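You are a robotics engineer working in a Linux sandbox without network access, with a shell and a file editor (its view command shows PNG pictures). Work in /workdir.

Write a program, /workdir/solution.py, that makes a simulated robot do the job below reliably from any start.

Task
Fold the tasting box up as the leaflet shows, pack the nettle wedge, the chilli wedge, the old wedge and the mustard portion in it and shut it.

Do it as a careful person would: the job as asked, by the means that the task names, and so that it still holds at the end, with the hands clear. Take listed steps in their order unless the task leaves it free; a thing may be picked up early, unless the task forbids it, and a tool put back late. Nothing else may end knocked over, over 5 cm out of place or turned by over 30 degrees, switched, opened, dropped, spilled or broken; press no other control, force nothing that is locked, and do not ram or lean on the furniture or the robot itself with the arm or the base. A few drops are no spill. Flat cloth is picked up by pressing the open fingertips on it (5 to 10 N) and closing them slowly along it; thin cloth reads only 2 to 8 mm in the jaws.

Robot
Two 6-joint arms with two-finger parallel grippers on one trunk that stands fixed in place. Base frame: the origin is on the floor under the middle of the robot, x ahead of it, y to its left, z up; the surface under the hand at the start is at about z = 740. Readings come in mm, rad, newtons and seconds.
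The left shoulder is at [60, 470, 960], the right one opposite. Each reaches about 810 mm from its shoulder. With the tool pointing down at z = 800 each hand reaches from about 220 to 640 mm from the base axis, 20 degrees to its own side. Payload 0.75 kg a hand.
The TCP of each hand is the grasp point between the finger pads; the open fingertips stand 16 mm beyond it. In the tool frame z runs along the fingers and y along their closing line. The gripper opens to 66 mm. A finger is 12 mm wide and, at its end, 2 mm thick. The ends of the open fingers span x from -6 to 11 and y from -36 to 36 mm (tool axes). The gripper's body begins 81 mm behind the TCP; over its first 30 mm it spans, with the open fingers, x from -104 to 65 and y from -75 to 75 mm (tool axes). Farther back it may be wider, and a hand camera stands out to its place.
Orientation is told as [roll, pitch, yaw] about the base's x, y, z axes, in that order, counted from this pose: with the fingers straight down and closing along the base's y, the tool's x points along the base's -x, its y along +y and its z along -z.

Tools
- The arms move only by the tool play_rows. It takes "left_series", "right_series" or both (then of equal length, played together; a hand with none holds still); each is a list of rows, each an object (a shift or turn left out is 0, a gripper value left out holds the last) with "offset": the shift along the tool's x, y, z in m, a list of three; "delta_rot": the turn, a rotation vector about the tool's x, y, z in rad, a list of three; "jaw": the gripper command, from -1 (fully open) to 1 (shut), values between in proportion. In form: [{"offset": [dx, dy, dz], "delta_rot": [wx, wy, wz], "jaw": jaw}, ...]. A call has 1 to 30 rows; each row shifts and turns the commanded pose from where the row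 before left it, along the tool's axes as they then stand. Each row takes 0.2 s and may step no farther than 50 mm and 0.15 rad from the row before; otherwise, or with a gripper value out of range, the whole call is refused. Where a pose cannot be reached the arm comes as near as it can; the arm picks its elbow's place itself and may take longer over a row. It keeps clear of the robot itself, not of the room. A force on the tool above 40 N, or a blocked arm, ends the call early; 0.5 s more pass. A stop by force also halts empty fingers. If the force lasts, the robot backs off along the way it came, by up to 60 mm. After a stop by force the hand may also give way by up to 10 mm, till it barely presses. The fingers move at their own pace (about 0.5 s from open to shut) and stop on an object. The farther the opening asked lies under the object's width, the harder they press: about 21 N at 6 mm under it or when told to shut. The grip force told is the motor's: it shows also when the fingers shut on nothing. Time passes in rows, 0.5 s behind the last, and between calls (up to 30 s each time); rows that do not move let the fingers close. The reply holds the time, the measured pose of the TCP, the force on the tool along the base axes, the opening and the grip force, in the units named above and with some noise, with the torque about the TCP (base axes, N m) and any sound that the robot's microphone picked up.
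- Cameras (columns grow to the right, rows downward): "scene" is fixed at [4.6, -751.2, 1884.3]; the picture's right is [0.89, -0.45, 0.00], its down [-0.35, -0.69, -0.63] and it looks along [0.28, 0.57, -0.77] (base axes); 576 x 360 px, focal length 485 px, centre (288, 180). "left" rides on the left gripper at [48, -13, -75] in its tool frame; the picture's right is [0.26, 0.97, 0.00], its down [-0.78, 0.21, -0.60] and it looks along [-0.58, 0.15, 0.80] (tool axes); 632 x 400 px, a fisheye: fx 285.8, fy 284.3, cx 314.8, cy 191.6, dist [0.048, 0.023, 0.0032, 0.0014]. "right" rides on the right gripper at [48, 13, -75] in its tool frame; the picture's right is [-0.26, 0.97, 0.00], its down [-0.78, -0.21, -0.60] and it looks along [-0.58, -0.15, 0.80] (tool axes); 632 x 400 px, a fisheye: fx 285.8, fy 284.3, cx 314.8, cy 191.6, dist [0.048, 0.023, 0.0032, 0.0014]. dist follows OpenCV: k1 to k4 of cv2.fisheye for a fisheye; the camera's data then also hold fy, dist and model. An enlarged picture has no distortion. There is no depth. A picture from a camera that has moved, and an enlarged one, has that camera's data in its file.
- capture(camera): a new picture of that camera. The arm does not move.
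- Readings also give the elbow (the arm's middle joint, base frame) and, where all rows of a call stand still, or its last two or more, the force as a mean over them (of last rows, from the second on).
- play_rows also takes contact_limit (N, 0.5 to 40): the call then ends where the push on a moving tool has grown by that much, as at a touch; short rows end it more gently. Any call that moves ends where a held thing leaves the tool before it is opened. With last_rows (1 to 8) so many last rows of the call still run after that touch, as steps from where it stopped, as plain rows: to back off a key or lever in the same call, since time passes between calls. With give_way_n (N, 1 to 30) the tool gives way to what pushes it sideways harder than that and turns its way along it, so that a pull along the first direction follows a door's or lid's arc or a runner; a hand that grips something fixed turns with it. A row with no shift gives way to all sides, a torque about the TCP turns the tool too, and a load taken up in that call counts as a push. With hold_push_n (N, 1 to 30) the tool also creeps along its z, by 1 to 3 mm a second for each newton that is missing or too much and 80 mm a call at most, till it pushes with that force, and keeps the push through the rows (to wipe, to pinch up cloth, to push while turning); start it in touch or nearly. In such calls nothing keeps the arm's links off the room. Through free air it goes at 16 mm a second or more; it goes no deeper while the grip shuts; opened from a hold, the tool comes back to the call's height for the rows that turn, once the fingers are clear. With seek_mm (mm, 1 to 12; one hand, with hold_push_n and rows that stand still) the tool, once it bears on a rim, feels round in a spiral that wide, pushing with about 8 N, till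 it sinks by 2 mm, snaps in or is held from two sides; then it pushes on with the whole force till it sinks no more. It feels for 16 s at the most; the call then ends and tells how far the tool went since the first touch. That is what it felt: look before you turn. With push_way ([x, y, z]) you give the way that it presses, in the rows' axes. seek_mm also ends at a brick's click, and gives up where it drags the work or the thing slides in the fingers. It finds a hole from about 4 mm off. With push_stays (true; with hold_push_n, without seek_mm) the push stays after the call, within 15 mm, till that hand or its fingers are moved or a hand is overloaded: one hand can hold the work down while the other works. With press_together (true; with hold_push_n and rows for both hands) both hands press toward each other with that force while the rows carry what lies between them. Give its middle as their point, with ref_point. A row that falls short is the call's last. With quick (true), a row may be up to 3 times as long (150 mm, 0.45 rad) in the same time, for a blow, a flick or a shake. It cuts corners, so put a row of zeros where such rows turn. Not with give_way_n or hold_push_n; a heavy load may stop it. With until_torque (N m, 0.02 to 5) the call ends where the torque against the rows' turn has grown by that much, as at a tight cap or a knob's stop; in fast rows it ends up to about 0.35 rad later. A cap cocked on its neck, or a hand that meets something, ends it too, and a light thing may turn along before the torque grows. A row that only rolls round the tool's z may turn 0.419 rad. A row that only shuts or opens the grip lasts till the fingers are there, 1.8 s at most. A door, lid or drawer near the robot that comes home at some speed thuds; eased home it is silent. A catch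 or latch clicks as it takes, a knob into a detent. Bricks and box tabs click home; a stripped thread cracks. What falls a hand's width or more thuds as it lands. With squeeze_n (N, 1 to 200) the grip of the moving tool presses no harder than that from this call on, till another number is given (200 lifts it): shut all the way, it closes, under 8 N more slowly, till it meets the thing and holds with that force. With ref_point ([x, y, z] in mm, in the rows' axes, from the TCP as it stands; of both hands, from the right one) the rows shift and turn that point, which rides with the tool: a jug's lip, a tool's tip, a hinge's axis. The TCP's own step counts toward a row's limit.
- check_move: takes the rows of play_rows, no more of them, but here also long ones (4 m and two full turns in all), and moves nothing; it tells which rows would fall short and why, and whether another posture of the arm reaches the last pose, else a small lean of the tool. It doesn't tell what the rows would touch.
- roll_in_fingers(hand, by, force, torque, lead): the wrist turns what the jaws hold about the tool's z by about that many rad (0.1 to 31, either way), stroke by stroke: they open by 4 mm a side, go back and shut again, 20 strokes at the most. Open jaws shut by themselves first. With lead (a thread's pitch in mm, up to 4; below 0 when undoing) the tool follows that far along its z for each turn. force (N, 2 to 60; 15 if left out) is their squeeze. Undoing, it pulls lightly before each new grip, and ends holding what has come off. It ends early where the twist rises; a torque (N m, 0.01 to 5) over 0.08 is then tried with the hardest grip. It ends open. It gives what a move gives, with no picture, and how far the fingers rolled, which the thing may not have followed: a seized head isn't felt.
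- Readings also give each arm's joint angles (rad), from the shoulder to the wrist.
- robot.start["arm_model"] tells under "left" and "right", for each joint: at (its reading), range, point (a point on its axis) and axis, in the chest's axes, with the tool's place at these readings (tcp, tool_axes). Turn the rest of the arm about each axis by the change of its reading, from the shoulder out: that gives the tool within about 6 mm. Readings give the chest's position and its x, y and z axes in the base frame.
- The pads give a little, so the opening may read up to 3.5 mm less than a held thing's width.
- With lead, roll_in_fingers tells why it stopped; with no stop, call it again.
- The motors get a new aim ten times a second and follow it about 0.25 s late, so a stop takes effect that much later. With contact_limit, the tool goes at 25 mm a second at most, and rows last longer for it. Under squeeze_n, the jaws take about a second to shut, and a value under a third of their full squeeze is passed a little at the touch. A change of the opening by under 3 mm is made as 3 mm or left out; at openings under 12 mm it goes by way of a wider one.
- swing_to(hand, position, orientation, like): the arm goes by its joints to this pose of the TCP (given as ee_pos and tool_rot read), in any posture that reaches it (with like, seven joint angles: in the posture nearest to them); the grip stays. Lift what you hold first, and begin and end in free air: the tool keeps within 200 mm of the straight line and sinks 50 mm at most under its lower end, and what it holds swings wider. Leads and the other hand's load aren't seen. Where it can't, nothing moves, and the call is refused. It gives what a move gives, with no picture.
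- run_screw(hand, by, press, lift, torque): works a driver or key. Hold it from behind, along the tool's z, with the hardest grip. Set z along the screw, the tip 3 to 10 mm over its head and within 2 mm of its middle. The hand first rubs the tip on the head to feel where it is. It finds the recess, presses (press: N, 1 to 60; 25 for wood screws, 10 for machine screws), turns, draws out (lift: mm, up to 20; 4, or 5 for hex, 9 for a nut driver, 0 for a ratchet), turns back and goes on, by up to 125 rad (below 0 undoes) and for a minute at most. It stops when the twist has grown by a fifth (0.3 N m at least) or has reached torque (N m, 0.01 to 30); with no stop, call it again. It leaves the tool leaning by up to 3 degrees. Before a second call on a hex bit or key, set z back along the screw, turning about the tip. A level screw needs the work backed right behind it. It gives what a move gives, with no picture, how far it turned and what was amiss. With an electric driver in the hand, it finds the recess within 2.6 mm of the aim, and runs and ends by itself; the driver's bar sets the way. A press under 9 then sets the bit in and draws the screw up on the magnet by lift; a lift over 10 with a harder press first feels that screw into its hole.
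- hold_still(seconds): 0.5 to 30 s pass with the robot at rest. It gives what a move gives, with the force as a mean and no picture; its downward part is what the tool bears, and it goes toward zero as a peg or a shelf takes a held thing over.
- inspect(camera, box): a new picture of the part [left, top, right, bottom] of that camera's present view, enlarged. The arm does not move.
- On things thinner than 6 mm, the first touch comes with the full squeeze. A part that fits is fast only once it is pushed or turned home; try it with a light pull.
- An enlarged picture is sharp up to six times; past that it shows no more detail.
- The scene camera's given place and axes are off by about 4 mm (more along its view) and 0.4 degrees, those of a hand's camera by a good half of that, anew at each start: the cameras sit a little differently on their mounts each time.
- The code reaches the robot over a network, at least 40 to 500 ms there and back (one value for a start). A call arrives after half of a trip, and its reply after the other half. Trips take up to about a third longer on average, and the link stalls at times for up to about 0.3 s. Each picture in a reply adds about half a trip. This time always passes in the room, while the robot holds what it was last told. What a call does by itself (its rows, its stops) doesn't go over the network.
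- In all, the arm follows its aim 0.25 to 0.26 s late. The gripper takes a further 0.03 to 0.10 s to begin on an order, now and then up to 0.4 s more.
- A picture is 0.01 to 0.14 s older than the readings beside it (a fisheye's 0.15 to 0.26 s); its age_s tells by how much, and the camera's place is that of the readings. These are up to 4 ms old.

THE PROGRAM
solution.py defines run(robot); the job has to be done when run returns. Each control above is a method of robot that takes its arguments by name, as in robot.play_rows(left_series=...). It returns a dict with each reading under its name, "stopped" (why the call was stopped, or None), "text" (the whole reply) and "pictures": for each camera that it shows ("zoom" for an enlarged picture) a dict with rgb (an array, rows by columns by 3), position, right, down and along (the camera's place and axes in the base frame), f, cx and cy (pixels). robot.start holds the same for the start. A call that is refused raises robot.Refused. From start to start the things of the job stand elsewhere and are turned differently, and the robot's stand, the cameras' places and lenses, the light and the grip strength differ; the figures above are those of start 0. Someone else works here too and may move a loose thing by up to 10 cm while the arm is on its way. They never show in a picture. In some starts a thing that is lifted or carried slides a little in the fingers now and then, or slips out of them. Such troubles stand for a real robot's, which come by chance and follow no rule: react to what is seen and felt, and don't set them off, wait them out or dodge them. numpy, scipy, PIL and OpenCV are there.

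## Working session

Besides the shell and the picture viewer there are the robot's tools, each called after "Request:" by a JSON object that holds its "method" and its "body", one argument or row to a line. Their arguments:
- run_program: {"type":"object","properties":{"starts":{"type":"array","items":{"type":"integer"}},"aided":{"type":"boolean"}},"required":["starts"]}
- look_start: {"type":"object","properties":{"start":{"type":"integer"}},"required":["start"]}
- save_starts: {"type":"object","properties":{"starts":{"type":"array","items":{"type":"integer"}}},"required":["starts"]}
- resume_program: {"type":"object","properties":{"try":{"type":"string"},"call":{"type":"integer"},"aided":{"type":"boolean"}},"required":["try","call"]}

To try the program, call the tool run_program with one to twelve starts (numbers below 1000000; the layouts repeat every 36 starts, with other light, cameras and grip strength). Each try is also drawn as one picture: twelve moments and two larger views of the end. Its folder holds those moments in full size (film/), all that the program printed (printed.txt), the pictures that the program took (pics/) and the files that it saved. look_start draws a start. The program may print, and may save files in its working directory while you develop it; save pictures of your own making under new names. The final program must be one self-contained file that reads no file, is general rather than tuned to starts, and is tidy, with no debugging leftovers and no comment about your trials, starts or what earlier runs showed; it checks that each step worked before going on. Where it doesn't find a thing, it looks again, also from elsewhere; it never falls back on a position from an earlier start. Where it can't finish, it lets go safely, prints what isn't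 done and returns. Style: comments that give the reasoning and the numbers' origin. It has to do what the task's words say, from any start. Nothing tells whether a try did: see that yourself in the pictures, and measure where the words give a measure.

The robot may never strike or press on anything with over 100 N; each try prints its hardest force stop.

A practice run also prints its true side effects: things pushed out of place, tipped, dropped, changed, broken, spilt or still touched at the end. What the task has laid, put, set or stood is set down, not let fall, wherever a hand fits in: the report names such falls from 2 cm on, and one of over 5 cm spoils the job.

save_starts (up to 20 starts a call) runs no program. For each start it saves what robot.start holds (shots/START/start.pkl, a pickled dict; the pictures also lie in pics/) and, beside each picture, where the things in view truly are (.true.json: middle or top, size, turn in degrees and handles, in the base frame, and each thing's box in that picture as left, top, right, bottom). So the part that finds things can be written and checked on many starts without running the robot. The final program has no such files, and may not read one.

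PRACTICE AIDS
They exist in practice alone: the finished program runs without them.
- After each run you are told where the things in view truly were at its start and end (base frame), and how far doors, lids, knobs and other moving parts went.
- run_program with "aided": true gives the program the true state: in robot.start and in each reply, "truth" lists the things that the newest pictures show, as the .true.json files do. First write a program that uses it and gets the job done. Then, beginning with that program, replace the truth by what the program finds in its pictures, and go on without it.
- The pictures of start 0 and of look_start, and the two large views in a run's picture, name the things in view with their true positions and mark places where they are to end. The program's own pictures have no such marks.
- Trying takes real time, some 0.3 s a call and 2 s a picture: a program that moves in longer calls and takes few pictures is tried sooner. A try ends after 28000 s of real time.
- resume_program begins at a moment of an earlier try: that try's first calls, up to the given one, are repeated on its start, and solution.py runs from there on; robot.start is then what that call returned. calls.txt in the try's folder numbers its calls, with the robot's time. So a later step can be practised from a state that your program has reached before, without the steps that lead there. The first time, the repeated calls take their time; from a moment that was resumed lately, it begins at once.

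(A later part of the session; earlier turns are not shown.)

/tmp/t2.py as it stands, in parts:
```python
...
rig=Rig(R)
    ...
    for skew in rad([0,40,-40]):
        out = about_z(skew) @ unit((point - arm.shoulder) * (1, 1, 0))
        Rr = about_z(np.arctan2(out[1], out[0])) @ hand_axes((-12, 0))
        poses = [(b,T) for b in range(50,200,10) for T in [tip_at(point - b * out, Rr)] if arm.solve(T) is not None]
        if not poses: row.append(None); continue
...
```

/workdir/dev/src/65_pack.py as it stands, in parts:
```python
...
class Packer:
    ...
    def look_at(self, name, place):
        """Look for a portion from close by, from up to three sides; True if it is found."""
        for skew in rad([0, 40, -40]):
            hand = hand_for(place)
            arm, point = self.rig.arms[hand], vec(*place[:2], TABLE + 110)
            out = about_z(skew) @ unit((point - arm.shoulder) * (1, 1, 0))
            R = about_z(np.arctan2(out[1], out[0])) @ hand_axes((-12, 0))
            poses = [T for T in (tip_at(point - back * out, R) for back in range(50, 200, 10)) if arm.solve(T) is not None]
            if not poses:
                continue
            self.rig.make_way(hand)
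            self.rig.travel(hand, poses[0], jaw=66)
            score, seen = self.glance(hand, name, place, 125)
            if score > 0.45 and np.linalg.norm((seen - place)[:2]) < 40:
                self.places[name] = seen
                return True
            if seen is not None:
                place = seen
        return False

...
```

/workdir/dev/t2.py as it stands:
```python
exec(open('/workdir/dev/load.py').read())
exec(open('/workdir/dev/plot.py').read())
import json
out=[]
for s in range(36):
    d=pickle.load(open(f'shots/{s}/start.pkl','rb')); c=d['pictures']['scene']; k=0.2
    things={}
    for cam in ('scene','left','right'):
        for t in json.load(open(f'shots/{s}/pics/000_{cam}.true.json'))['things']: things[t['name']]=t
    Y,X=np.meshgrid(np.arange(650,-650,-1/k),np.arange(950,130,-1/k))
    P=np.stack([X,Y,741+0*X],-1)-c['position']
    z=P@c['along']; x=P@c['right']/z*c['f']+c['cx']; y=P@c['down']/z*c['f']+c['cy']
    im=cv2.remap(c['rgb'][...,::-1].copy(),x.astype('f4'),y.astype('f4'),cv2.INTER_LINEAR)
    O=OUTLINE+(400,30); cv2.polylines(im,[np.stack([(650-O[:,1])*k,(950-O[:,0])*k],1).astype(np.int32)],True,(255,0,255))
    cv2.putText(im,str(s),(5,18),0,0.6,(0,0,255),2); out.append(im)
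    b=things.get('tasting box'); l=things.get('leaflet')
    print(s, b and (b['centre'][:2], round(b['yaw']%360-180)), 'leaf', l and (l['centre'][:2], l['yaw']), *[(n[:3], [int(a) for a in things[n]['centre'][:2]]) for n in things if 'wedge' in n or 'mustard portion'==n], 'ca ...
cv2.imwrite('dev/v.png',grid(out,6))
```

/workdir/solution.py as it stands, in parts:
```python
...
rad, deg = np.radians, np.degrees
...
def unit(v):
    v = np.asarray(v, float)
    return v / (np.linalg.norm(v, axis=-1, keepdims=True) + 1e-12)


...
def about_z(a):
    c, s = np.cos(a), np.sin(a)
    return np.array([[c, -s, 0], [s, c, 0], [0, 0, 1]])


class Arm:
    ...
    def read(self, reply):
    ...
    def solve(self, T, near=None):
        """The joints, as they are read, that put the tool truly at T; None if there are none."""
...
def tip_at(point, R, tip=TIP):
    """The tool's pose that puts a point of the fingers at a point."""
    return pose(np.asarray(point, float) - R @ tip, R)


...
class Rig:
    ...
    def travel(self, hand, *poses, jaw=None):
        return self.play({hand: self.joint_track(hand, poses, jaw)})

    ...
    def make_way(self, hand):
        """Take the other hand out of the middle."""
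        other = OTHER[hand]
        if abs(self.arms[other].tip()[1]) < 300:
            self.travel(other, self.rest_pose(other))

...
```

```bash
cd /workdir; python3 - <<'EOF'
p='dev/src/65_pack.py'
s=open(p).read()
def rep(a,b):
    global s
    assert s.count(a)==1,(s.count(a),a)
    s=s.replace(a,b)
rep('''        for skew in rad([0, 40, -40]):
''','''        # Turned aside, the hand keeps farther back, so that no finger gets nearer to the leaflet.
        for skew, least in ((0, 50), (40, 85), (-40, 85)):
''')
rep("about_z(skew) @ unit(","about_z(rad(skew)) @ unit(")
rep('''            poses = [T for T in (tip_at(point - back * out, R) for back in range(50, 200, 10)) if arm.solve(T) is not None]
            if not poses:
                continue
            self.rig.make_way(hand)
            self.rig.travel(hand, poses[0], jaw=66)
''','''            poses = (tip_at(point - back * out, R) for back in range(least, 200, 10))
            T = next((T for T in poses if arm.solve(T) is not None), None)
            if T is None:
                continue
            self.rig.make_way(hand)
            self.rig.travel(hand, T, jaw=66)
''')
open(p,'w').write(s)
EOF
sed -i 's/range(50,200,10)/range(85 if skew else 50,200,10)/' /tmp/t2.py; python3 /tmp/t2.py | tail -11; python3 dev/final.py; cp solution.py dev/old/final_116.py
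```

```text
[350.  20.] [(50, {}), (85, {}), (85, {})]
[390. 240.] [(50, {}), (85, {}), (85, {})]
[315. 165.] [(50, {}), (85, {}), (85, {})]
[300. 385.] [(50, {'l-q3': 24}), (85, {'l-platform': 18}), (85, {})]
[480. 520.] [(50, {}), (85, {}), (85, {})]
[ 700. -453.] [(50, {'r-q2': 25}), (85, {'r-q2': 24}), (85, {'r-q2': 24})]
[ 677. -387.] [(50, {}), (85, {}), (85, {'r.finger-leaflet': 20})]
[ 640. -240.] [(50, {}), (85, {'r.finger-leaflet': 16}), (85, {})]
[760. 400.] [(70, {'l.rail-leaflet': 16, 'l-q2': 9, 'l-reach': 6}), (115, {'l.finger-leaflet': -33, 'l-q2': 9, 'l-reach': 6}), (115, {'l-q2': 9, 'l-reach': 6})]
[ 260. -330.] [(50, {'r-platform': 14, 'r-q3': 22}), (85, {'r-platform': 20, 'r-q3': 25}), (85, {'r-platform': 11, 'r-q3': 25})]
[500. 600.] [(50, {}), (85, {}), (85, {})]
undefined set()
unused defs set() unused names set() set()
unused attrs set()
2154 lines; longest 123 []
```

Request:
{"method": "run_program", "body": {
  "starts": [112,122,123,124,125,126,127,128,129,130,131,132]
}}

```text
start 112: the program ran to its end; ended at 2189 s after 929 calls; force stops 0; side effects: none; picture: runs/116_start112/film.png
truly, at the start (base frame, mm): tasting box middle [367.0, 132.0, 741.0], turned -177.0 degrees; tasting box inside top [368.0, 130.0, 743.0], turned -177.0 degrees; chilli wedge middle [397.0, 421.0, 752.0], turned -165.0 degrees; old wedge middle [619.0, -325.0, 752.0], turned -54.0 degrees; mustard portion middle [343.0, -352.0, 752.0], turned 61.0 degrees; tasting box front wall middle [362.0, 255.0, 741.0], turned to -0.0 degrees (shut 90.0, open 0.0); tasting box wall top middle [360.0, 285.0, 741.0], turned to -0.0 degrees (shut 90.0, open 0.0); tasting box inner wall middle [359.0, 314.0, 741.0], turned to -0.0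 degrees (shut 90.0, open 0.0); tasting box right front ear middle [244.0, 249.0, 741.0], turned to -0.0 degrees (shut 90.0, open 0.0); tasting box left front ear middle [480.0, 260.0, 741.0], turned to -0.0 degrees (shut 90.0, open 0.0); tasting box right side middle [249.0, 126.0, 741.0], turned to 0.0 degrees (shut 90.0, open 0.0); tasting box left side middle [486.0, 137.0, 741.0], turned to 0.0 degrees (shut 90.0, open 0.0); tasting box right lid wing middle [271.0, -118.0, 741.0], turned to 0.0 degrees (shut 90.0, open 0.0); tasting box right back ear middle [255.0, 4.0, 741.0], turned to 0.0 degrees (shut 90.0, open 0.0); tasting box lid middle [379.0, -109.0, 741.0], turned to 0.0 degrees (shut 90.0, open 0.0); tasting box back wall middle [373.0, 9.0, 741.0], turned to -0.0 degrees (shut 90.0, open 0.0)
truly, at the end (base frame, mm): tasting box middle [393.0, 8.0, 741.0], turned -179.0 degrees; tasting box inside top [393.0, 6.0, 743.0], turned -179.0 degrees; tasting box wall top middle [392.0, 101.0, 795.0], turned to 85.8 degrees (shut 90.0, open 0.0); tasting box front wall middle [392.0, 105.0, 768.0], turned to 89.5 degrees (shut 90.0, open 0.0); tasting box inner wall middle [392.0, 98.0, 769.0], turned to 93.4 degrees (shut 90.0, open 0.0); tasting box lid flap middle [392.0, 93.0, 771.0], turned to 87.4 degrees (shut 90.0, open 0.0); tasting box right back ear middle [332.0, -85.0, 768.0], turned to 92.5 degrees (shut 90.0, open 0.0); tasting box back wall middle [394.0, -90.0, 768.0], turned to 88.1 degrees (shut 90.0, open 0.0); tasting box left back ear middle [456.0, -83.0, 768.0], turned to 93.6 degrees (shut 90.0, open 0.0); tasting box lid middle [393.0, 1.0, 794.0], turned to 92.4 degrees (shut 90.0, open 0.0); ring weight middle [515.0, -732.0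, 750.0], turned -90.0 degrees; tasting box right side middle [301.0, 7.0, 768.0], turned to 89.6 degrees (shut 90.0, open 0.0); tasting box right lid wing middle [307.0, 4.0, 773.0], turned to 92.2 degrees (shut 90.0, open 0.0)
truly, parts that move: tasting box front wall turns from 90 (shut) to 0 (open) degrees: -0 at the start, -0 to 90.5 on the way, 89.5 at the end; tasting box wall top turns from 90 (shut) to 0 (open) degrees: -0 at the start, -0.1 to 98.1 on the way, 85.8 at the end; tasting box inner wall turns from 90 (shut) to 0 (open) degrees: -0 at the start, -0 to 109.7 on the way, 93.4 at the end; tasting box right front ear turns from 90 (shut) to 0 (open) degrees: -0 at the start, -48.9 to 153.7 on the way, 89.6 at the end; tasting box left front ear turns from 90 (shut) to 0 (open) degrees: -0 at the start, -67.3 to 161.9 on the way, 89.6 at the end; tasting box right side turns from 90 (shut) to 0 (open) degrees: 0 at the start, 0 to 152 on the way, 89.6 at the end; tasting box left side turns from 90 (shut) to 0 (open) degrees: 0 at the start, 0 to 157.1 on the way, 90 at the end; tasting box right lid wing turns from 90 (shut) to 0 (open) degrees: 0 at the start, 0 to 156.2 on the way, 92.2 at the end
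The box is folded, packed and shut.

start 122: the program ran to its end; ended at 2229 s after 991 calls; force stops 0; side effects: none; picture: runs/116_start122/film.png
truly, at the start (base frame, mm): tasting box middle [412.0, -4.0, 741.0], turned 179.0 degrees; nettle wedge middle [637.0, 342.0, 752.0], turned 44.0 degrees; tasting box inside top [412.0, -6.0, 743.0], turned 179.0 degrees; chilli wedge middle [366.0, 346.0, 752.0], turned -72.0 degrees; old wedge middle [591.0, -335.0, 752.0], turned -16.0 degrees; mustard portion middle [565.0, -430.0, 752.0], turned 162.0 degrees; tasting box right back ear middle [292.0, -125.0, 741.0], turned to 0.0 degrees (shut 90.0, open 0.0); tasting box back wall middle [410.0, -128.0, 741.0], turned to -0.0 degrees (shut 90.0, open 0.0); tasting box right lid wing middle [300.0, -248.0, 741.0], turned to 0.0 degrees (shut 90.0, open 0.0); tasting box right front ear middle [296.0, 120.0, 741.0], turned to -0.0 degrees (shut 90.0, open 0.0); tasting box lid middle [408.0, -246.0, 741.0], turned to 0.0 degrees (shut 90.0, open 0.0); tasting box right side middle [294.0, -3.0, 741.0], turned to 0.0 degrees (shut 90.0, open 0.0); tasting box wall top middle [414.0, 149.0, 741.0], turned to -0.0 degrees (shut 90.0, open 0.0); tasting box front wall middle [414.0, 119.0, 741.0], turned to -0.0 degrees (shut 90.0, open 0.0); tasting box inner wall middle [415.0, 178.0, 741.0], turned to -0.0 degrees (shut 90.0, open 0.0); tasting box left back ear middle [528.0, -129.0, 741.0], turned to 0.0 degrees (shut 90.0, open 0.0)
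truly, at the end (base frame, mm): tasting box middle [390.0, 3.0, 741.0], turned -179.0 degrees; tasting box inside top [390.0, 2.0, 743.0], turned -179.0 degrees; old wedge middle [426.0, -29.0, 755.0], turned -43.0 degrees; mustard portion middle [348.0, -37.0, 755.0], turned 161.0 degrees; tasting box wall top middle [388.0, 97.0, 795.0], turned to 89.5 degrees (shut 90.0, open 0.0); tasting box front wall middle [388.0, 100.0, 768.0], turned to 89.5 degrees (shut 90.0, open 0.0); tasting box right back ear middle [330.0, -91.0, 768.0], turned to 91.2 degrees (shut 90.0, open 0.0); tasting box back wall middle [392.0, -94.0, 768.0], turned to 88.1 degrees (shut 90.0, open 0.0); tasting box inner wall middle [388.0, 93.0, 768.0], turned to 89.8 degrees (shut 90.0, open 0.0); tasting box lid flap middle [388.0, 89.0, 769.0], turned to 87.1 degrees (shut 90.0, open 0.0); tasting box left back ear middle [455.0, -86.0, 768.0], turned to 93.8 degrees (shut 90.0, open 0.0); tasting box lid middle [390.0, -3.0, 793.0], turned to 92.8 degrees (shut 90.0, open 0.0); tasting box right lid wing middle [305.0, -2.0, 772.0], turned to 93.5 degrees (shut 90.0, open 0.0)
truly, parts that move: tasting box right back ear turns from 90 (shut) to 0 (open) degrees: 0 at the start, -43.2 to 154.6 on the way, 91.2 at the end; tasting box back wall turns from 90 (shut) to 0 (open) degrees: -0 at the start, -0.2 to 90.6 on the way, 88.1 at the end; tasting box right lid wing turns from 90 (shut) to 0 (open) degrees: 0 at the start, 0 to 157.2 on the way, 93.5 at the end; tasting box right front ear turns from 90 (shut) to 0 (open) degrees: -0 at the start, -43.2 to 154.6 on the way, 89.6 at the end; tasting box lid turns from 90 (shut) to 0 (open) degrees: 0 at the start, -1.2 to 93 on the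 way, 92.8 at the end; tasting box right side turns from 90 (shut) to 0 (open) degrees: 0 at the start, 0 to 150.6 on the way, 89.3 at the end; tasting box wall top turns from 90 (shut) to 0 (open) degrees: -0 at the start, -0.2 to 97.9 on the way, 89.5 at the end; tasting box front wall turns from 90 (shut) to 0 (open) degrees: -0 at the start, -0 to 90.5 on the way, 89.5 at the end
The box is folded, packed and shut.

start 123: the program ran to its end; ended at 1982 s after 958 calls; force stops 0; side effects: none; picture: runs/116_start123/film.png
truly, at the start (base frame, mm): tasting box middle [462.0, 97.0, 741.0], turned 150.0 degrees; nettle wedge middle [607.0, 357.0, 752.0], turned 92.0 degrees; tasting box inside top [461.0, 95.0, 743.0], turned 150.0 degrees; chilli wedge middle [437.0, 357.0, 752.0], turned 36.0 degrees; old wedge middle [628.0, -344.0, 752.0], turned -23.0 degrees; mustard portion middle [424.0, -311.0, 752.0], turned -35.0 degrees; tasting box right front ear middle [422.0, 262.0, 741.0], turned to -0.0 degrees (shut 90.0, open 0.0); tasting box right side middle [360.0, 156.0, 741.0], turned to 0.0 degrees (shut 90.0, open 0.0); tasting box front wall middle [524.0, 203.0, 741.0], turned to -0.0 degrees (shut 90.0, open 0.0); tasting box wall top middle [539.0, 229.0, 741.0], turned to -0.0 degrees (shut 90.0, open 0.0); tasting box inner wall middle [554.0, 254.0, 741.0], turned to -0.0 degrees (shut 90.0, open 0.0); tasting box right back ear middle [298.0, 50.0, 741.0], turned to 0.0 degrees (shut 90.0, open 0.0); tasting box right lid wing middle [245.0, -60.0, 741.0], turned to 0.0 degrees (shut 90.0, open 0.0); tasting box lid middle [340.0, -112.0, 741.0], turned to -0.0 degrees (shut 90.0, open 0.0); tasting box left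 front ear middle [625.0, 143.0, 741.0], turned to -0.0 degrees (shut 90.0, open 0.0); tasting box back wall middle [400.0, -10.0, 741.0], turned to -0.0 degrees (shut 90.0, open 0.0)
truly, at the end (base frame, mm): tasting box middle [392.0, 12.0, 741.0], turned -178.0 degrees; tasting box inside top [392.0, 10.0, 743.0], turned -178.0 degrees; tasting box wall top middle [389.0, 105.0, 795.0], turned to 88.3 degrees (shut 90.0, open 0.0); tasting box front wall middle [389.0, 109.0, 768.0], turned to 89.5 degrees (shut 90.0, open 0.0); tasting box lid flap middle [389.0, 97.0, 777.0], turned to 88.8 degrees (shut 90.0, open 0.0); tasting box right back ear middle [333.0, -82.0, 768.0], turned to 92.3 degrees (shut 90.0, open 0.0); tasting box back wall middle [395.0, -86.0, 768.0], turned to 87.8 degrees (shut 90.0, open 0.0); tasting box lid middle [392.0, 5.0, 797.0], turned to 90.7 degrees (shut 90.0, open 0.0); tasting box right lid wing middle [306.0, 6.0, 776.0], turned to 91.7 degrees (shut 90.0, open 0.0); tasting box right side middle [301.0, 9.0, 768.0], turned to 89.9 degrees (shut 90.0, open 0.0)
truly, parts that move: tasting box right front ear turns from 90 (shut) to 0 (open) degrees: -0 at the start, -49.8 to 153.3 on the way, 89.6 at the end; tasting box right side turns from 90 (shut) to 0 (open) degrees: 0 at the start, 0 to 152.3 on the way, 89.9 at the end; tasting box front wall turns from 90 (shut) to 0 (open) degrees: -0 at the start, -0 to 90.5 on the way, 89.5 at the end; tasting box wall top turns from 90 (shut) to 0 (open) degrees: -0 at the start, -0.9 to 97.8 on the way, 88.3 at the end; tasting box inner wall turns from 90 (shut) to 0 (open) degrees: -0 at the start, -0.9 to 99.8 on the way, 90.9 at the end; tasting box right back ear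 turns from 90 (shut) to 0 (open) degrees: 0 at the start, -49.8 to 156.6 on the way, 92.3 at the end; tasting box right lid wing turns from 90 (shut) to 0 (open) degrees: 0 at the start, 0 to 154.2 on the way, 91.7 at the end; tasting box lid turns from 90 (shut) to 0 (open) degrees: -0 at the start, -1.2 to 90.7 on the way, 90.7 at the end
The box is folded, packed and shut.

start 124: the program ran to its end; ended at 1545 s after 777 calls; force stops 0; side effects: old wedge was let fall 3 cm into its place; picture: runs/116_start124/film.png
truly, at the start (base frame, mm): tasting box middle [460.0, 68.0, 741.0], turned 171.0 degrees; nettle wedge middle [553.0, 407.0, 752.0], turned 50.0 degrees; tasting box inside top [460.0, 66.0, 743.0], turned 171.0 degrees; chilli wedge middle [323.0, 317.0, 752.0], turned -81.0 degrees; old wedge middle [634.0, -352.0, 752.0], turned 119.0 degrees; mustard portion middle [409.0, -389.0, 752.0], turned -67.0 degrees; tasting box right front ear middle [362.0, 207.0, 741.0], turned to -0.0 degrees (shut 90.0, open 0.0); tasting box right side middle [343.0, 86.0, 741.0], turned to 0.0 degrees (shut 90.0, open 0.0); tasting box right back ear middle [325.0, -35.0, 741.0], turned to 0.0 degrees (shut 90.0, open 0.0); tasting box right lid wing middle [316.0, -158.0, 741.0], turned to 0.0 degrees (shut 90.0, open 0.0); tasting box front wall middle [479.0, 190.0, 741.0], turned to -0.0 degrees (shut 90.0, open 0.0); tasting box back wall middle [441.0, -54.0, 741.0], turned to -0.0 degrees (shut 90.0, open 0.0); tasting box wall top middle [483.0, 219.0, 741.0], turned to -0.0 degrees (shut 90.0, open 0.0); tasting box lid middle [424.0, -171.0, 741.0], turned to 0.0 degrees (shut 90.0, open 0.0); tasting box inner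 wall middle [488.0, 248.0, 741.0], turned to -0.0 degrees (shut 90.0, open 0.0); tasting box lid flap middle [407.0, -283.0, 741.0], turned to 0.0 degrees (shut 90.0, open 0.0)
truly, at the end (base frame, mm): tasting box middle [352.0, 205.0, 742.0], turned -180.0 degrees; nettle wedge middle [386.0, 238.0, 755.0], turned 43.0 degrees; tasting box inside top [352.0, 203.0, 743.0], turned -180.0 degrees; chilli wedge middle [320.0, 237.0, 755.0], turned 135.0 degrees; old wedge middle [549.0, -368.0, 753.0], turned 148.0 degrees; mustard portion middle [409.0, -389.0, 752.0], turned -67.0 degrees; tasting box wall top middle [352.0, 299.0, 795.0], turned to 90.3 degrees (shut 90.0, open 0.0); tasting box front wall middle [352.0, 302.0, 768.0], turned to 89.5 degrees (shut 90.0, open 0.0); tasting box right side middle [261.0, 205.0, 768.0], turned to 89.9 degrees (shut 90.0, open 0.0); tasting box left side middle [444.0, 205.0, 768.0], turned to 89.9 degrees (shut 90.0, open 0.0); tasting box lid flap middle [354.0, -150.0, 742.0], turned to 0.1 degrees (shut 90.0, open 0.0); tasting box right back ear middle [290.0, 113.0, 768.0], turned to 92.3 degrees (shut 90.0, open 0.0); tasting box left back ear middle [415.0, 114.0, 768.0], turned to 93.5 degrees (shut 90.0, open 0.0); tasting box back wall middle [353.0, 82.0, 742.0], turned to -0.1 degrees (shut 90.0, open 0.0); tasting box lid middle [353.0, -36.0, 741.0], turned to 0.1 degrees (shut 90.0, open 0.0); tasting box right lid wing middle [245.0, -40.0, 742.0], turned to 0.0 degrees (shut 90.0, open 0.0)
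truly, parts that move: tasting box right front ear turns from 90 (shut) to 0 (open) degrees: -0 at the start, -47.6 to 155.4 on the way, 89.6 at the end; tasting box right side turns from 90 (shut) to 0 (open) degrees: 0 at the start, 0 to 151.6 on the way, 89.9 at the end; tasting box right back ear turns from 90 (shut) to 0 (open) degrees: 0 at the start, -47.6 to 157.8 on the way, 92.3 at the end; tasting box right lid wing turns from 90 (shut) to 0 (open) degrees: 0 at the start, 0 to 0 on the way, 0 at the end; tasting box front wall turns from 90 (shut) to 0 (open) degrees: -0 at the start, -0 to 90.5 on the way, 89.5 at the end; tasting box back wall turns from 90 (shut) to 0 (open) degrees: -0 at the start, -0.5 to -0 on the way, -0.1 at the end; tasting box wall top turns from 90 (shut) to 0 (open) degrees: -0 at the start, -0.1 to 97.6 on the way, 90.3 at the end; tasting box lid turns from 90 (shut) to 0 (open) degrees: 0 at the start, 0 to 0.4 on the way, 0.1 at the end
Not done: pack the portions, fold the wings and the flap in, shut the lid (the old wedge is not to be found).

start 125: the program ran to its end; ended at 1980 s after 1045 calls; force stops 0; side effects: none; picture: runs/116_start125/film.png
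truly, at the start (base frame, mm): tasting box middle [441.0, 60.0, 741.0], turned 156.0 degrees; nettle wedge middle [576.0, 305.0, 752.0], turned -167.0 degrees; tasting box inside top [440.0, 59.0, 743.0], turned 156.0 degrees; chilli wedge middle [359.0, 374.0, 752.0], turned -44.0 degrees; old wedge middle [469.0, -383.0, 752.0], turned 156.0 degrees; mustard portion middle [621.0, -387.0, 752.0], turned 162.0 degrees; tasting box left lid wing middle [439.0, -207.0, 741.0], turned to 0.0 degrees (shut 90.0, open 0.0); tasting box lid middle [342.0, -160.0, 741.0], turned to 0.0 degrees (shut 90.0, open 0.0); tasting box lid flap middle [295.0, -264.0, 741.0], turned to 0.0 degrees (shut 90.0, open 0.0); tasting box left back ear middle [498.0, -100.0, 741.0], turned to 0.0 degrees (shut 90.0, open 0.0); tasting box back wall middle [390.0, -52.0, 741.0], turned to -0.0 degrees (shut 90.0, open 0.0); tasting box right lid wing middle [242.0, -119.0, 741.0], turned to 0.0 degrees (shut 90.0, open 0.0); tasting box right back ear middle [283.0, -3.0, 741.0], turned to 0.0 degrees (shut 90.0, open 0.0); tasting box right side middle [333.0, 108.0, 741.0], turned to 0.0 degrees (shut 90.0, open 0.0); tasting box left side middle [548.0, 12.0, 741.0], turned to 0.0 degrees (shut 90.0, open 0.0); tasting box right front ear middle [383.0, 220.0, 741.0], turned to -0.0 degrees (shut 90.0, open 0.0)
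truly, at the end (base frame, mm): tasting box middle [392.0, 6.0, 741.0], turned -179.0 degrees; tasting box inside top [392.0, 5.0, 743.0], turned -179.0 degrees; old wedge middle [355.0, -29.0, 755.0], turned -136.0 degrees; tasting box wall top middle [390.0, 100.0, 795.0], turned to 86.2 degrees (shut 90.0, open 0.0); tasting box front wall middle [390.0, 103.0, 768.0], turned to 89.5 degrees (shut 90.0, open 0.0); tasting box inner wall middle [390.0, 96.0, 769.0], turned to 93.0 degrees (shut 90.0, open 0.0); tasting box lid flap middle [390.0, 92.0, 772.0], turned to 87.6 degrees (shut 90.0, open 0.0); tasting box right back ear middle [331.0, -87.0, 768.0], turned to 91.5 degrees (shut 90.0, open 0.0); tasting box back wall middle [393.0, -91.0, 768.0], turned to 87.9 degrees (shut 90.0, open 0.0); tasting box left back ear middle [455.0, -85.0, 768.0], turned to 92.4 degrees (shut 90.0, open 0.0); tasting box lid middle [392.0, -1.0, 794.0], turned to 92.2 degrees (shut 90.0, open 0.0); tasting box right side middle [300.0, 5.0, 768.0], turned to 90.2 degrees (shut 90.0, open 0.0); tasting box right lid wing middle [306.0, 2.0, 773.0], turned to 93.2 degrees (shut 90.0, open 0.0)
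truly, parts that move: tasting box left lid wing turns from 90 (shut) to 0 (open) degrees: 0 at the start, 0 to 157.2 on the way, 92.9 at the end; tasting box lid turns from 90 (shut) to 0 (open) degrees: 0 at the start, -0.1 to 92.7 on the way, 92.2 at the end; tasting box lid flap turns from 90 (shut) to 0 (open) degrees: 0 at the start, 0 to 124.3 on the way, 87.6 at the end; tasting box left back ear turns from 90 (shut) to 0 (open) degrees: 0 at the start, -46.1 to 159.5 on the way, 92.4 at the end; tasting box back wall turns from 90 (shut) to 0 (open) degrees: -0 at the start, -0.9 to 90.5 on the way, 87.9 at the end; tasting box right lid wing turns from 90 (shut) to 0 (open) degrees: 0 at the start, 0 to 156.6 on the way, 93.2 at the end; tasting box right back ear turns from 90 (shut) to 0 (open) degrees: 0 at the start, -46.3 to 156 on the way, 91.5 at the end; tasting box right side turns from 90 (shut) to 0 (open) degrees: 0 at the start, 0 to 151.3 on the way, 90.2 at the end
The box is folded, packed and shut.

start 126: the program ran to its end; ended at 2029 s after 963 calls; force stops 0; side effects: none; picture: runs/116_start126/film.png
truly, at the start (base frame, mm): tasting box middle [395.0, 40.0, 741.0], turned -170.0 degrees; nettle wedge middle [517.0, 313.0, 752.0], turned -172.0 degrees; tasting box inside top [395.0, 39.0, 743.0], turned -170.0 degrees; chilli wedge middle [385.0, 392.0, 752.0], turned 17.0 degrees; old wedge middle [648.0, -414.0, 752.0], turned -50.0 degrees; mustard portion middle [492.0, -418.0, 752.0], turned 136.0 degrees; tasting box lid middle [435.0, -197.0, 741.0], turned to 0.0 degrees (shut 90.0, open 0.0); tasting box right lid wing middle [329.0, -219.0, 741.0], turned to 0.0 degrees (shut 90.0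, open 0.0); tasting box lid flap middle [454.0, -309.0, 741.0], turned to 0.0 degrees (shut 90.0, open 0.0); tasting box back wall middle [415.0, -81.0, 741.0], turned to -0.0 degrees (shut 90.0, open 0.0); tasting box left lid wing middle [542.0, -183.0, 741.0], turned to 0.0 degrees (shut 90.0, open 0.0); tasting box right back ear middle [299.0, -100.0, 741.0], turned to 0.0 degrees (shut 90.0, open 0.0); tasting box left back ear middle [532.0, -61.0, 741.0], turned to 0.0 degrees (shut 90.0, open 0.0); tasting box front wall middle [374.0, 162.0, 741.0], turned to -0.0 degrees (shut 90.0, open 0.0); tasting box wall top middle [369.0, 191.0, 741.0], turned to -0.0 degrees (shut 90.0, open 0.0); tasting box right front ear middle [258.0, 141.0, 741.0], turned to -0.0 degrees (shut 90.0, open 0.0)
truly, at the end (base frame, mm): tasting box middle [391.0, 6.0, 741.0], turned -179.0 degrees; tasting box inside top [391.0, 5.0, 743.0], turned -179.0 degrees; mustard portion middle [406.0, -34.0, 755.0], turned 136.0 degrees; tasting box wall top middle [388.0, 100.0, 795.0], turned to 86.7 degrees (shut 90.0, open 0.0); tasting box front wall middle [388.0, 103.0, 768.0], turned to 89.5 degrees (shut 90.0, open 0.0); tasting box right front ear middle [326.0, 98.0, 768.0], turned to 89.6 degrees (shut 90.0, open 0.0); tasting box inner wall middle [388.0, 96.0, 769.0], turned to 92.5 degrees (shut 90.0, open 0.0); tasting box lid flap middle [389.0, 92.0, 774.0], turned to 88.1 degrees (shut 90.0, open 0.0); tasting box right back ear middle [331.0, -88.0, 768.0], turned to 91.1 degrees (shut 90.0, open 0.0); tasting box back wall middle [393.0, -91.0, 768.0], turned to 87.9 degrees (shut 90.0, open 0.0); tasting box left back ear middle [455.0, -84.0, 768.0], turned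 to 92.8 degrees (shut 90.0, open 0.0); tasting box lid middle [391.0, -1.0, 795.0], turned to 91.7 degrees (shut 90.0, open 0.0); tasting box right lid wing middle [304.0, 1.0, 774.0], turned to 91.5 degrees (shut 90.0, open 0.0); tasting box right side middle [299.0, 4.0, 768.0], turned to 90.3 degrees (shut 90.0, open 0.0)
truly, parts that move: tasting box lid turns from 90 (shut) to 0 (open) degrees: 0 at the start, -1.3 to 92 on the way, 91.7 at the end; tasting box right lid wing turns from 90 (shut) to 0 (open) degrees: 0 at the start, 0 to 155.6 on the way, 91.5 at the end; tasting box lid flap turns from 90 (shut) to 0 (open) degrees: 0 at the start, 0 to 122.9 on the way, 88.1 at the end; tasting box back wall turns from 90 (shut) to 0 (open) degrees: -0 at the start, -0.4 to 90.6 on the way, 87.9 at the end; tasting box left lid wing turns from 90 (shut) to 0 (open) degrees: 0 at the start, 0 to 159.1 on the way, 92.1 at the end; tasting box right back ear turns from 90 (shut) to 0 (open) degrees: 0 at the start, -48.8 to 154.7 on the way, 91.1 at the end; tasting box left back ear turns from 90 (shut) to 0 (open) degrees: 0 at the start, -65.2 to 159.9 on the way, 92.8 at the end; tasting box front wall turns from 90 (shut) to 0 (open) degrees: -0 at the start, -0 to 90.5 on the way, 89.5 at the end
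The box is folded, packed and shut.

start 127: the program ran to its end; ended at 1901 s after 974 calls; force stops 0; side effects: none; picture: runs/116_start127/film.png
truly, at the start (base frame, mm): tasting box middle [412.0, -79.0, 741.0], turned -177.0 degrees; nettle wedge middle [682.0, 226.0, 752.0], turned -159.0 degrees; tasting box inside top [412.0, -81.0, 743.0], turned -177.0 degrees; chilli wedge middle [482.0, 326.0, 752.0], turned -71.0 degrees; old wedge middle [643.0, -498.0, 752.0], turned 60.0 degrees; mustard portion middle [409.0, -524.0, 752.0], turned 114.0 degrees; tasting box front wall middle [405.0, 44.0, 741.0], turned to -0.0 degrees (shut 90.0, open 0.0); tasting box wall top middle [403.0, 74.0, 741.0], turned to -0.0 degrees (shut 90.0, open 0.0); tasting box right front ear middle [287.0, 36.0, 741.0], turned to -0.0 degrees (shut 90.0, open 0.0); tasting box inner wall middle [401.0, 103.0, 741.0], turned to -0.0 degrees (shut 90.0, open 0.0); tasting box right back ear middle [301.0, -208.0, 741.0], turned to 0.0 degrees (shut 90.0, open 0.0); tasting box back wall middle [419.0, -202.0, 741.0], turned to -0.0 degrees (shut 90.0, open 0.0); tasting box right lid wing middle [319.0, -330.0, 741.0], turned to 0.0 degrees (shut 90.0, open 0.0); tasting box lid middle [426.0, -320.0, 741.0], turned to 0.0 degrees (shut 90.0, open 0.0); tasting box right side middle [294.0, -86.0, 741.0], turned to -0.0 degrees (shut 90.0, open 0.0); tasting box left front ear middle [522.0, 50.0, 741.0], turned to -0.0 degrees (shut 90.0, open 0.0)
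truly, at the end (base frame, mm): tasting box middle [387.0, 4.0, 741.0], turned -180.0 degrees; tasting box inside top [387.0, 3.0, 743.0], turned -180.0 degrees; old wedge middle [425.0, -33.0, 755.0], turned -45.0 degrees; mustard portion middle [346.0, -40.0, 755.0], turned 117.0 degrees; tasting box wall top middle [386.0, 98.0, 795.0], turned to 84.9 degrees (shut 90.0, open 0.0); tasting box front wall middle [386.0, 101.0, 768.0], turned to 89.5 degrees (shut 90.0, open 0.0); tasting box inner wall middle [386.0, 94.0, 769.0], turned to 94.3 degrees (shut 90.0, open 0.0); tasting box lid flap middle [386.0, 90.0, 772.0], turned to 87.7 degrees (shut 90.0, open 0.0); tasting box right back ear middle [325.0, -89.0, 768.0], turned to 91.4 degrees (shut 90.0, open 0.0); tasting box back wall middle [388.0, -93.0, 768.0], turned to 88.0 degrees (shut 90.0, open 0.0); tasting box left back ear middle [450.0, -87.0, 768.0], turned to 92.8 degrees (shut 90.0, open 0.0); tasting box lid middle [387.0, -2.0, 794.0], turned to 92.1 degrees (shut 90.0, open 0.0); tasting box right side middle [295.0, 4.0, 768.0], turned to 89.6 degrees (shut 90.0, open 0.0); tasting box right lid wing middle [301.0, 0.0, 773.0], turned to 92.6 degrees (shut 90.0, open 0.0)
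truly, parts that move: tasting box front wall turns from 90 (shut) to 0 (open) degrees: -0 at the start, -0 to 90.5 on the way, 89.5 at the end; tasting box wall top turns from 90 (shut) to 0 (open) degrees: -0 at the start, -0.3 to 98 on the way, 84.9 at the end; tasting box right front ear turns from 90 (shut) to 0 (open) degrees: -0 at the start, -49.4 to 150.5 on the way, 89.6 at the end; tasting box inner wall turns from 90 (shut) to 0 (open) degrees: -0 at the start, -1.7 to 109.5 on the way, 94.3 at the end; tasting box right back ear turns from 90 (shut) to 0 (open) degrees: 0 at the start, -49.3 to 155.7 on the way, 91.4 at the end; tasting box back wall turns from 90 (shut) to 0 (open) degrees: -0 at the start, -1.2 to 90.6 on the way, 88 at the end; tasting box right lid wing turns from 90 (shut) to 0 (open) degrees: 0 at the start, -0.1 to 156.2 on the way, 92.6 at the end; tasting box lid turns from 90 (shut) to 0 (open) degrees: 0 at the start, -1.5 to 92.1 on the way, 92.1 at the end
The box is folded, packed and shut.

start 128: the program ran to its end; ended at 2089 s after 1001 calls; force stops 0; side effects: none; picture: runs/116_start128/film.png
truly, at the start (base frame, mm): tasting box middle [452.0, 59.0, 741.0], turned -175.0 degrees; nettle wedge middle [487.0, 437.0, 752.0], turned -114.0 degrees; tasting box inside top [452.0, 57.0, 743.0], turned -175.0 degrees; chilli wedge middle [728.0, 390.0, 752.0], turned 87.0 degrees; old wedge middle [590.0, -376.0, 752.0], turned 6.0 degrees; mustard portion middle [294.0, -316.0, 752.0], turned 75.0 degrees; tasting box right front ear middle [324.0, 171.0, 741.0], turned to -0.0 degrees (shut 90.0, open 0.0); tasting box inner wall middle [436.0, 241.0, 741.0], turned to -0.0 degrees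 (shut 90.0, open 0.0); tasting box wall top middle [438.0, 211.0, 741.0], turned to -0.0 degrees (shut 90.0, open 0.0); tasting box front wall middle [441.0, 182.0, 741.0], turned to -0.0 degrees (shut 90.0, open 0.0); tasting box right side middle [334.0, 48.0, 741.0], turned to 0.0 degrees (shut 90.0, open 0.0); tasting box left front ear middle [559.0, 191.0, 741.0], turned to -0.0 degrees (shut 90.0, open 0.0); tasting box right back ear middle [345.0, -74.0, 741.0], turned to 0.0 degrees (shut 90.0, open 0.0); tasting box right lid wing middle [366.0, -195.0, 741.0], turned to 0.0 degrees (shut 90.0, open 0.0); tasting box left side middle [570.0, 69.0, 741.0], turned to 0.0 degrees (shut 90.0, open 0.0); tasting box back wall middle [463.0, -64.0, 741.0], turned to -0.0 degrees (shut 90.0, open 0.0)
truly, at the end (base frame, mm): tasting box middle [393.0, 10.0, 741.0], turned -179.0 degrees; tasting box inside top [393.0, 8.0, 743.0], turned -179.0 degrees; old wedge middle [427.0, -21.0, 755.0], turned -43.0 degrees; tasting box wall top middle [391.0, 104.0, 795.0], turned to 87.9 degrees (shut 90.0, open 0.0); tasting box front wall middle [391.0, 107.0, 768.0], turned to 89.5 degrees (shut 90.0, open 0.0); tasting box inner wall middle [391.0, 100.0, 769.0], turned to 91.3 degrees (shut 90.0, open 0.0); tasting box lid flap middle [391.0, 95.0, 768.0], turned to 86.1 degrees (shut 90.0, open 0.0); tasting box right back ear middle [332.0, -84.0, 768.0], turned to 89.8 degrees (shut 90.0, open 0.0); tasting box back wall middle [394.0, -87.0, 768.0], turned to 87.7 degrees (shut 90.0, open 0.0); tasting box left back ear middle [456.0, -82.0, 768.0], turned to 89.6 degrees (shut 90.0, open 0.0); tasting box lid middle [393.0, 3.0, 792.0], turned to 93.7 degrees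 (shut 90.0, open 0.0); tasting box right side middle [301.0, 9.0, 768.0], turned to 89.6 degrees (shut 90.0, open 0.0); tasting box right lid wing middle [306.0, 5.0, 771.0], turned to 91.8 degrees (shut 90.0, open 0.0)
truly, parts that move: tasting box right front ear turns from 90 (shut) to 0 (open) degrees: -0 at the start, -44.2 to 148.3 on the way, 89.6 at the end; tasting box inner wall turns from 90 (shut) to 0 (open) degrees: -0 at the start, -1.6 to 109 on the way, 91.3 at the end; tasting box wall top turns from 90 (shut) to 0 (open) degrees: -0 at the start, -0 to 98.2 on the way, 87.9 at the end; tasting box front wall turns from 90 (shut) to 0 (open) degrees: -0 at the start, -0 to 90.5 on the way, 89.5 at the end; tasting box right side turns from 90 (shut) to 0 (open) degrees: 0 at the start, 0 to 150.7 on the way, 89.6 at the end; tasting box left front ear turns from 90 (shut) to 0 (open) degrees: -0 at the start, -48.8 to 158.2 on the way, 89.6 at the end; tasting box right back ear turns from 90 (shut) to 0 (open) degrees: 0 at the start, -44.1 to 154.3 on the way, 89.8 at the end; tasting box right lid wing turns from 90 (shut) to 0 (open) degrees: 0 at the start, 0 to 155.3 on the way, 91.8 at the end
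The box is folded, packed and shut.

start 129: the program ran to its end; ended at 1925 s after 944 calls; force stops 0; side effects: none; picture: runs/116_start129/film.png
truly, at the start (base frame, mm): tasting box middle [406.0, 74.0, 741.0], turned 153.0 degrees; nettle wedge middle [477.0, 370.0, 752.0], turned 145.0 degrees; tasting box inside top [405.0, 73.0, 743.0], turned 153.0 degrees; chilli wedge middle [322.0, 412.0, 752.0], turned -116.0 degrees; old wedge middle [557.0, -402.0, 752.0], turned 85.0 degrees; mustard portion middle [464.0, -352.0, 752.0], turned 117.0 degrees; tasting box lid middle [298.0, -141.0, 741.0], turned to 0.0 degrees (shut 90.0, open 0.0); tasting box right side middle [300.0, 127.0, 741.0], turned to 0.0 degrees (shut 90.0, open 0.0); tasting box left lid wing middle [393.0, -193.0, 741.0], turned to 0.0 degrees (shut 90.0, open 0.0); tasting box right front ear middle [355.0, 237.0, 741.0], turned to -0.0 degrees (shut 90.0, open 0.0); tasting box back wall middle [351.0, -36.0, 741.0], turned to -0.0 degrees (shut 90.0, open 0.0); tasting box right lid wing middle [200.0, -96.0, 741.0], turned to 0.0 degrees (shut 90.0, open 0.0); tasting box lid flap middle [247.0, -243.0, 741.0], turned to 0.0 degrees (shut 90.0, open 0.0); tasting box left back ear middle [457.0, -88.0, 741.0], turned to 0.0 degrees (shut 90.0, open 0.0); tasting box front wall middle [461.0, 185.0, 741.0], turned to -0.0 degrees (shut 90.0, open 0.0); tasting box right back ear middle [246.0, 18.0, 741.0], turned to 0.0 degrees (shut 90.0, open 0.0)
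truly, at the end (base frame, mm): tasting box middle [387.0, 10.0, 741.0], turned -179.0 degrees; tasting box inside top [387.0, 8.0, 743.0], turned -179.0 degrees; tasting box wall top middle [386.0, 103.0, 795.0], turned to 88.3 degrees (shut 90.0, open 0.0); tasting box front wall middle [386.0, 106.0, 768.0], turned to 89.5 degrees (shut 90.0, open 0.0); tasting box lid flap middle [386.0, 95.0, 775.0], turned to 88.4 degrees (shut 90.0, open 0.0); tasting box right back ear middle [326.0, -84.0, 768.0], turned to 90.4 degrees (shut 90.0, open 0.0); tasting box back wall middle [388.0, -88.0, 768.0], turned to 88.0 degrees (shut 90.0, open 0.0); tasting box left back ear middle [451.0, -81.0, 768.0], turned to 93.2 degrees (shut 90.0, open 0.0); tasting box lid middle [387.0, 3.0, 796.0], turned to 91.4 degrees (shut 90.0, open 0.0); tasting box right lid wing middle [302.0, 5.0, 775.0], turned to 93.6 degrees (shut 90.0, open 0.0); tasting box right side middle [295.0, 8.0, 768.0], turned to 89.5 degrees (shut 90.0, open 0.0)
truly, parts that move: tasting box lid turns from 90 (shut) to 0 (open) degrees: 0 at the start, -0.1 to 91.6 on the way, 91.4 at the end; tasting box right side turns from 90 (shut) to 0 (open) degrees: 0 at the start, 0 to 150.2 on the way, 89.5 at the end; tasting box left lid wing turns from 90 (shut) to 0 (open) degrees: 0 at the start, 0 to 160.4 on the way, 93.7 at the end; tasting box right front ear turns from 90 (shut) to 0 (open) degrees: -0 at the start, -42.4 to 153.9 on the way, 89.6 at the end; tasting box back wall turns from 90 (shut) to 0 (open) degrees: -0 at the start, -1.3 to 90.5 on the way, 88 at the end; tasting box right lid wing turns from 90 (shut) to 0 (open) degrees: 0 at the start, 0 to 157 on the way, 93.6 at the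 end; tasting box lid flap turns from 90 (shut) to 0 (open) degrees: 0 at the start, 0 to 125.3 on the way, 88.4 at the end; tasting box left back ear turns from 90 (shut) to 0 (open) degrees: 0 at the start, -42.8 to 161.8 on the way, 93.2 at the end
The box is folded, packed and shut.

start 130: the program ran to its end; ended at 2013 s after 1026 calls; force stops 0; side effects: none; picture: runs/116_start130/film.png
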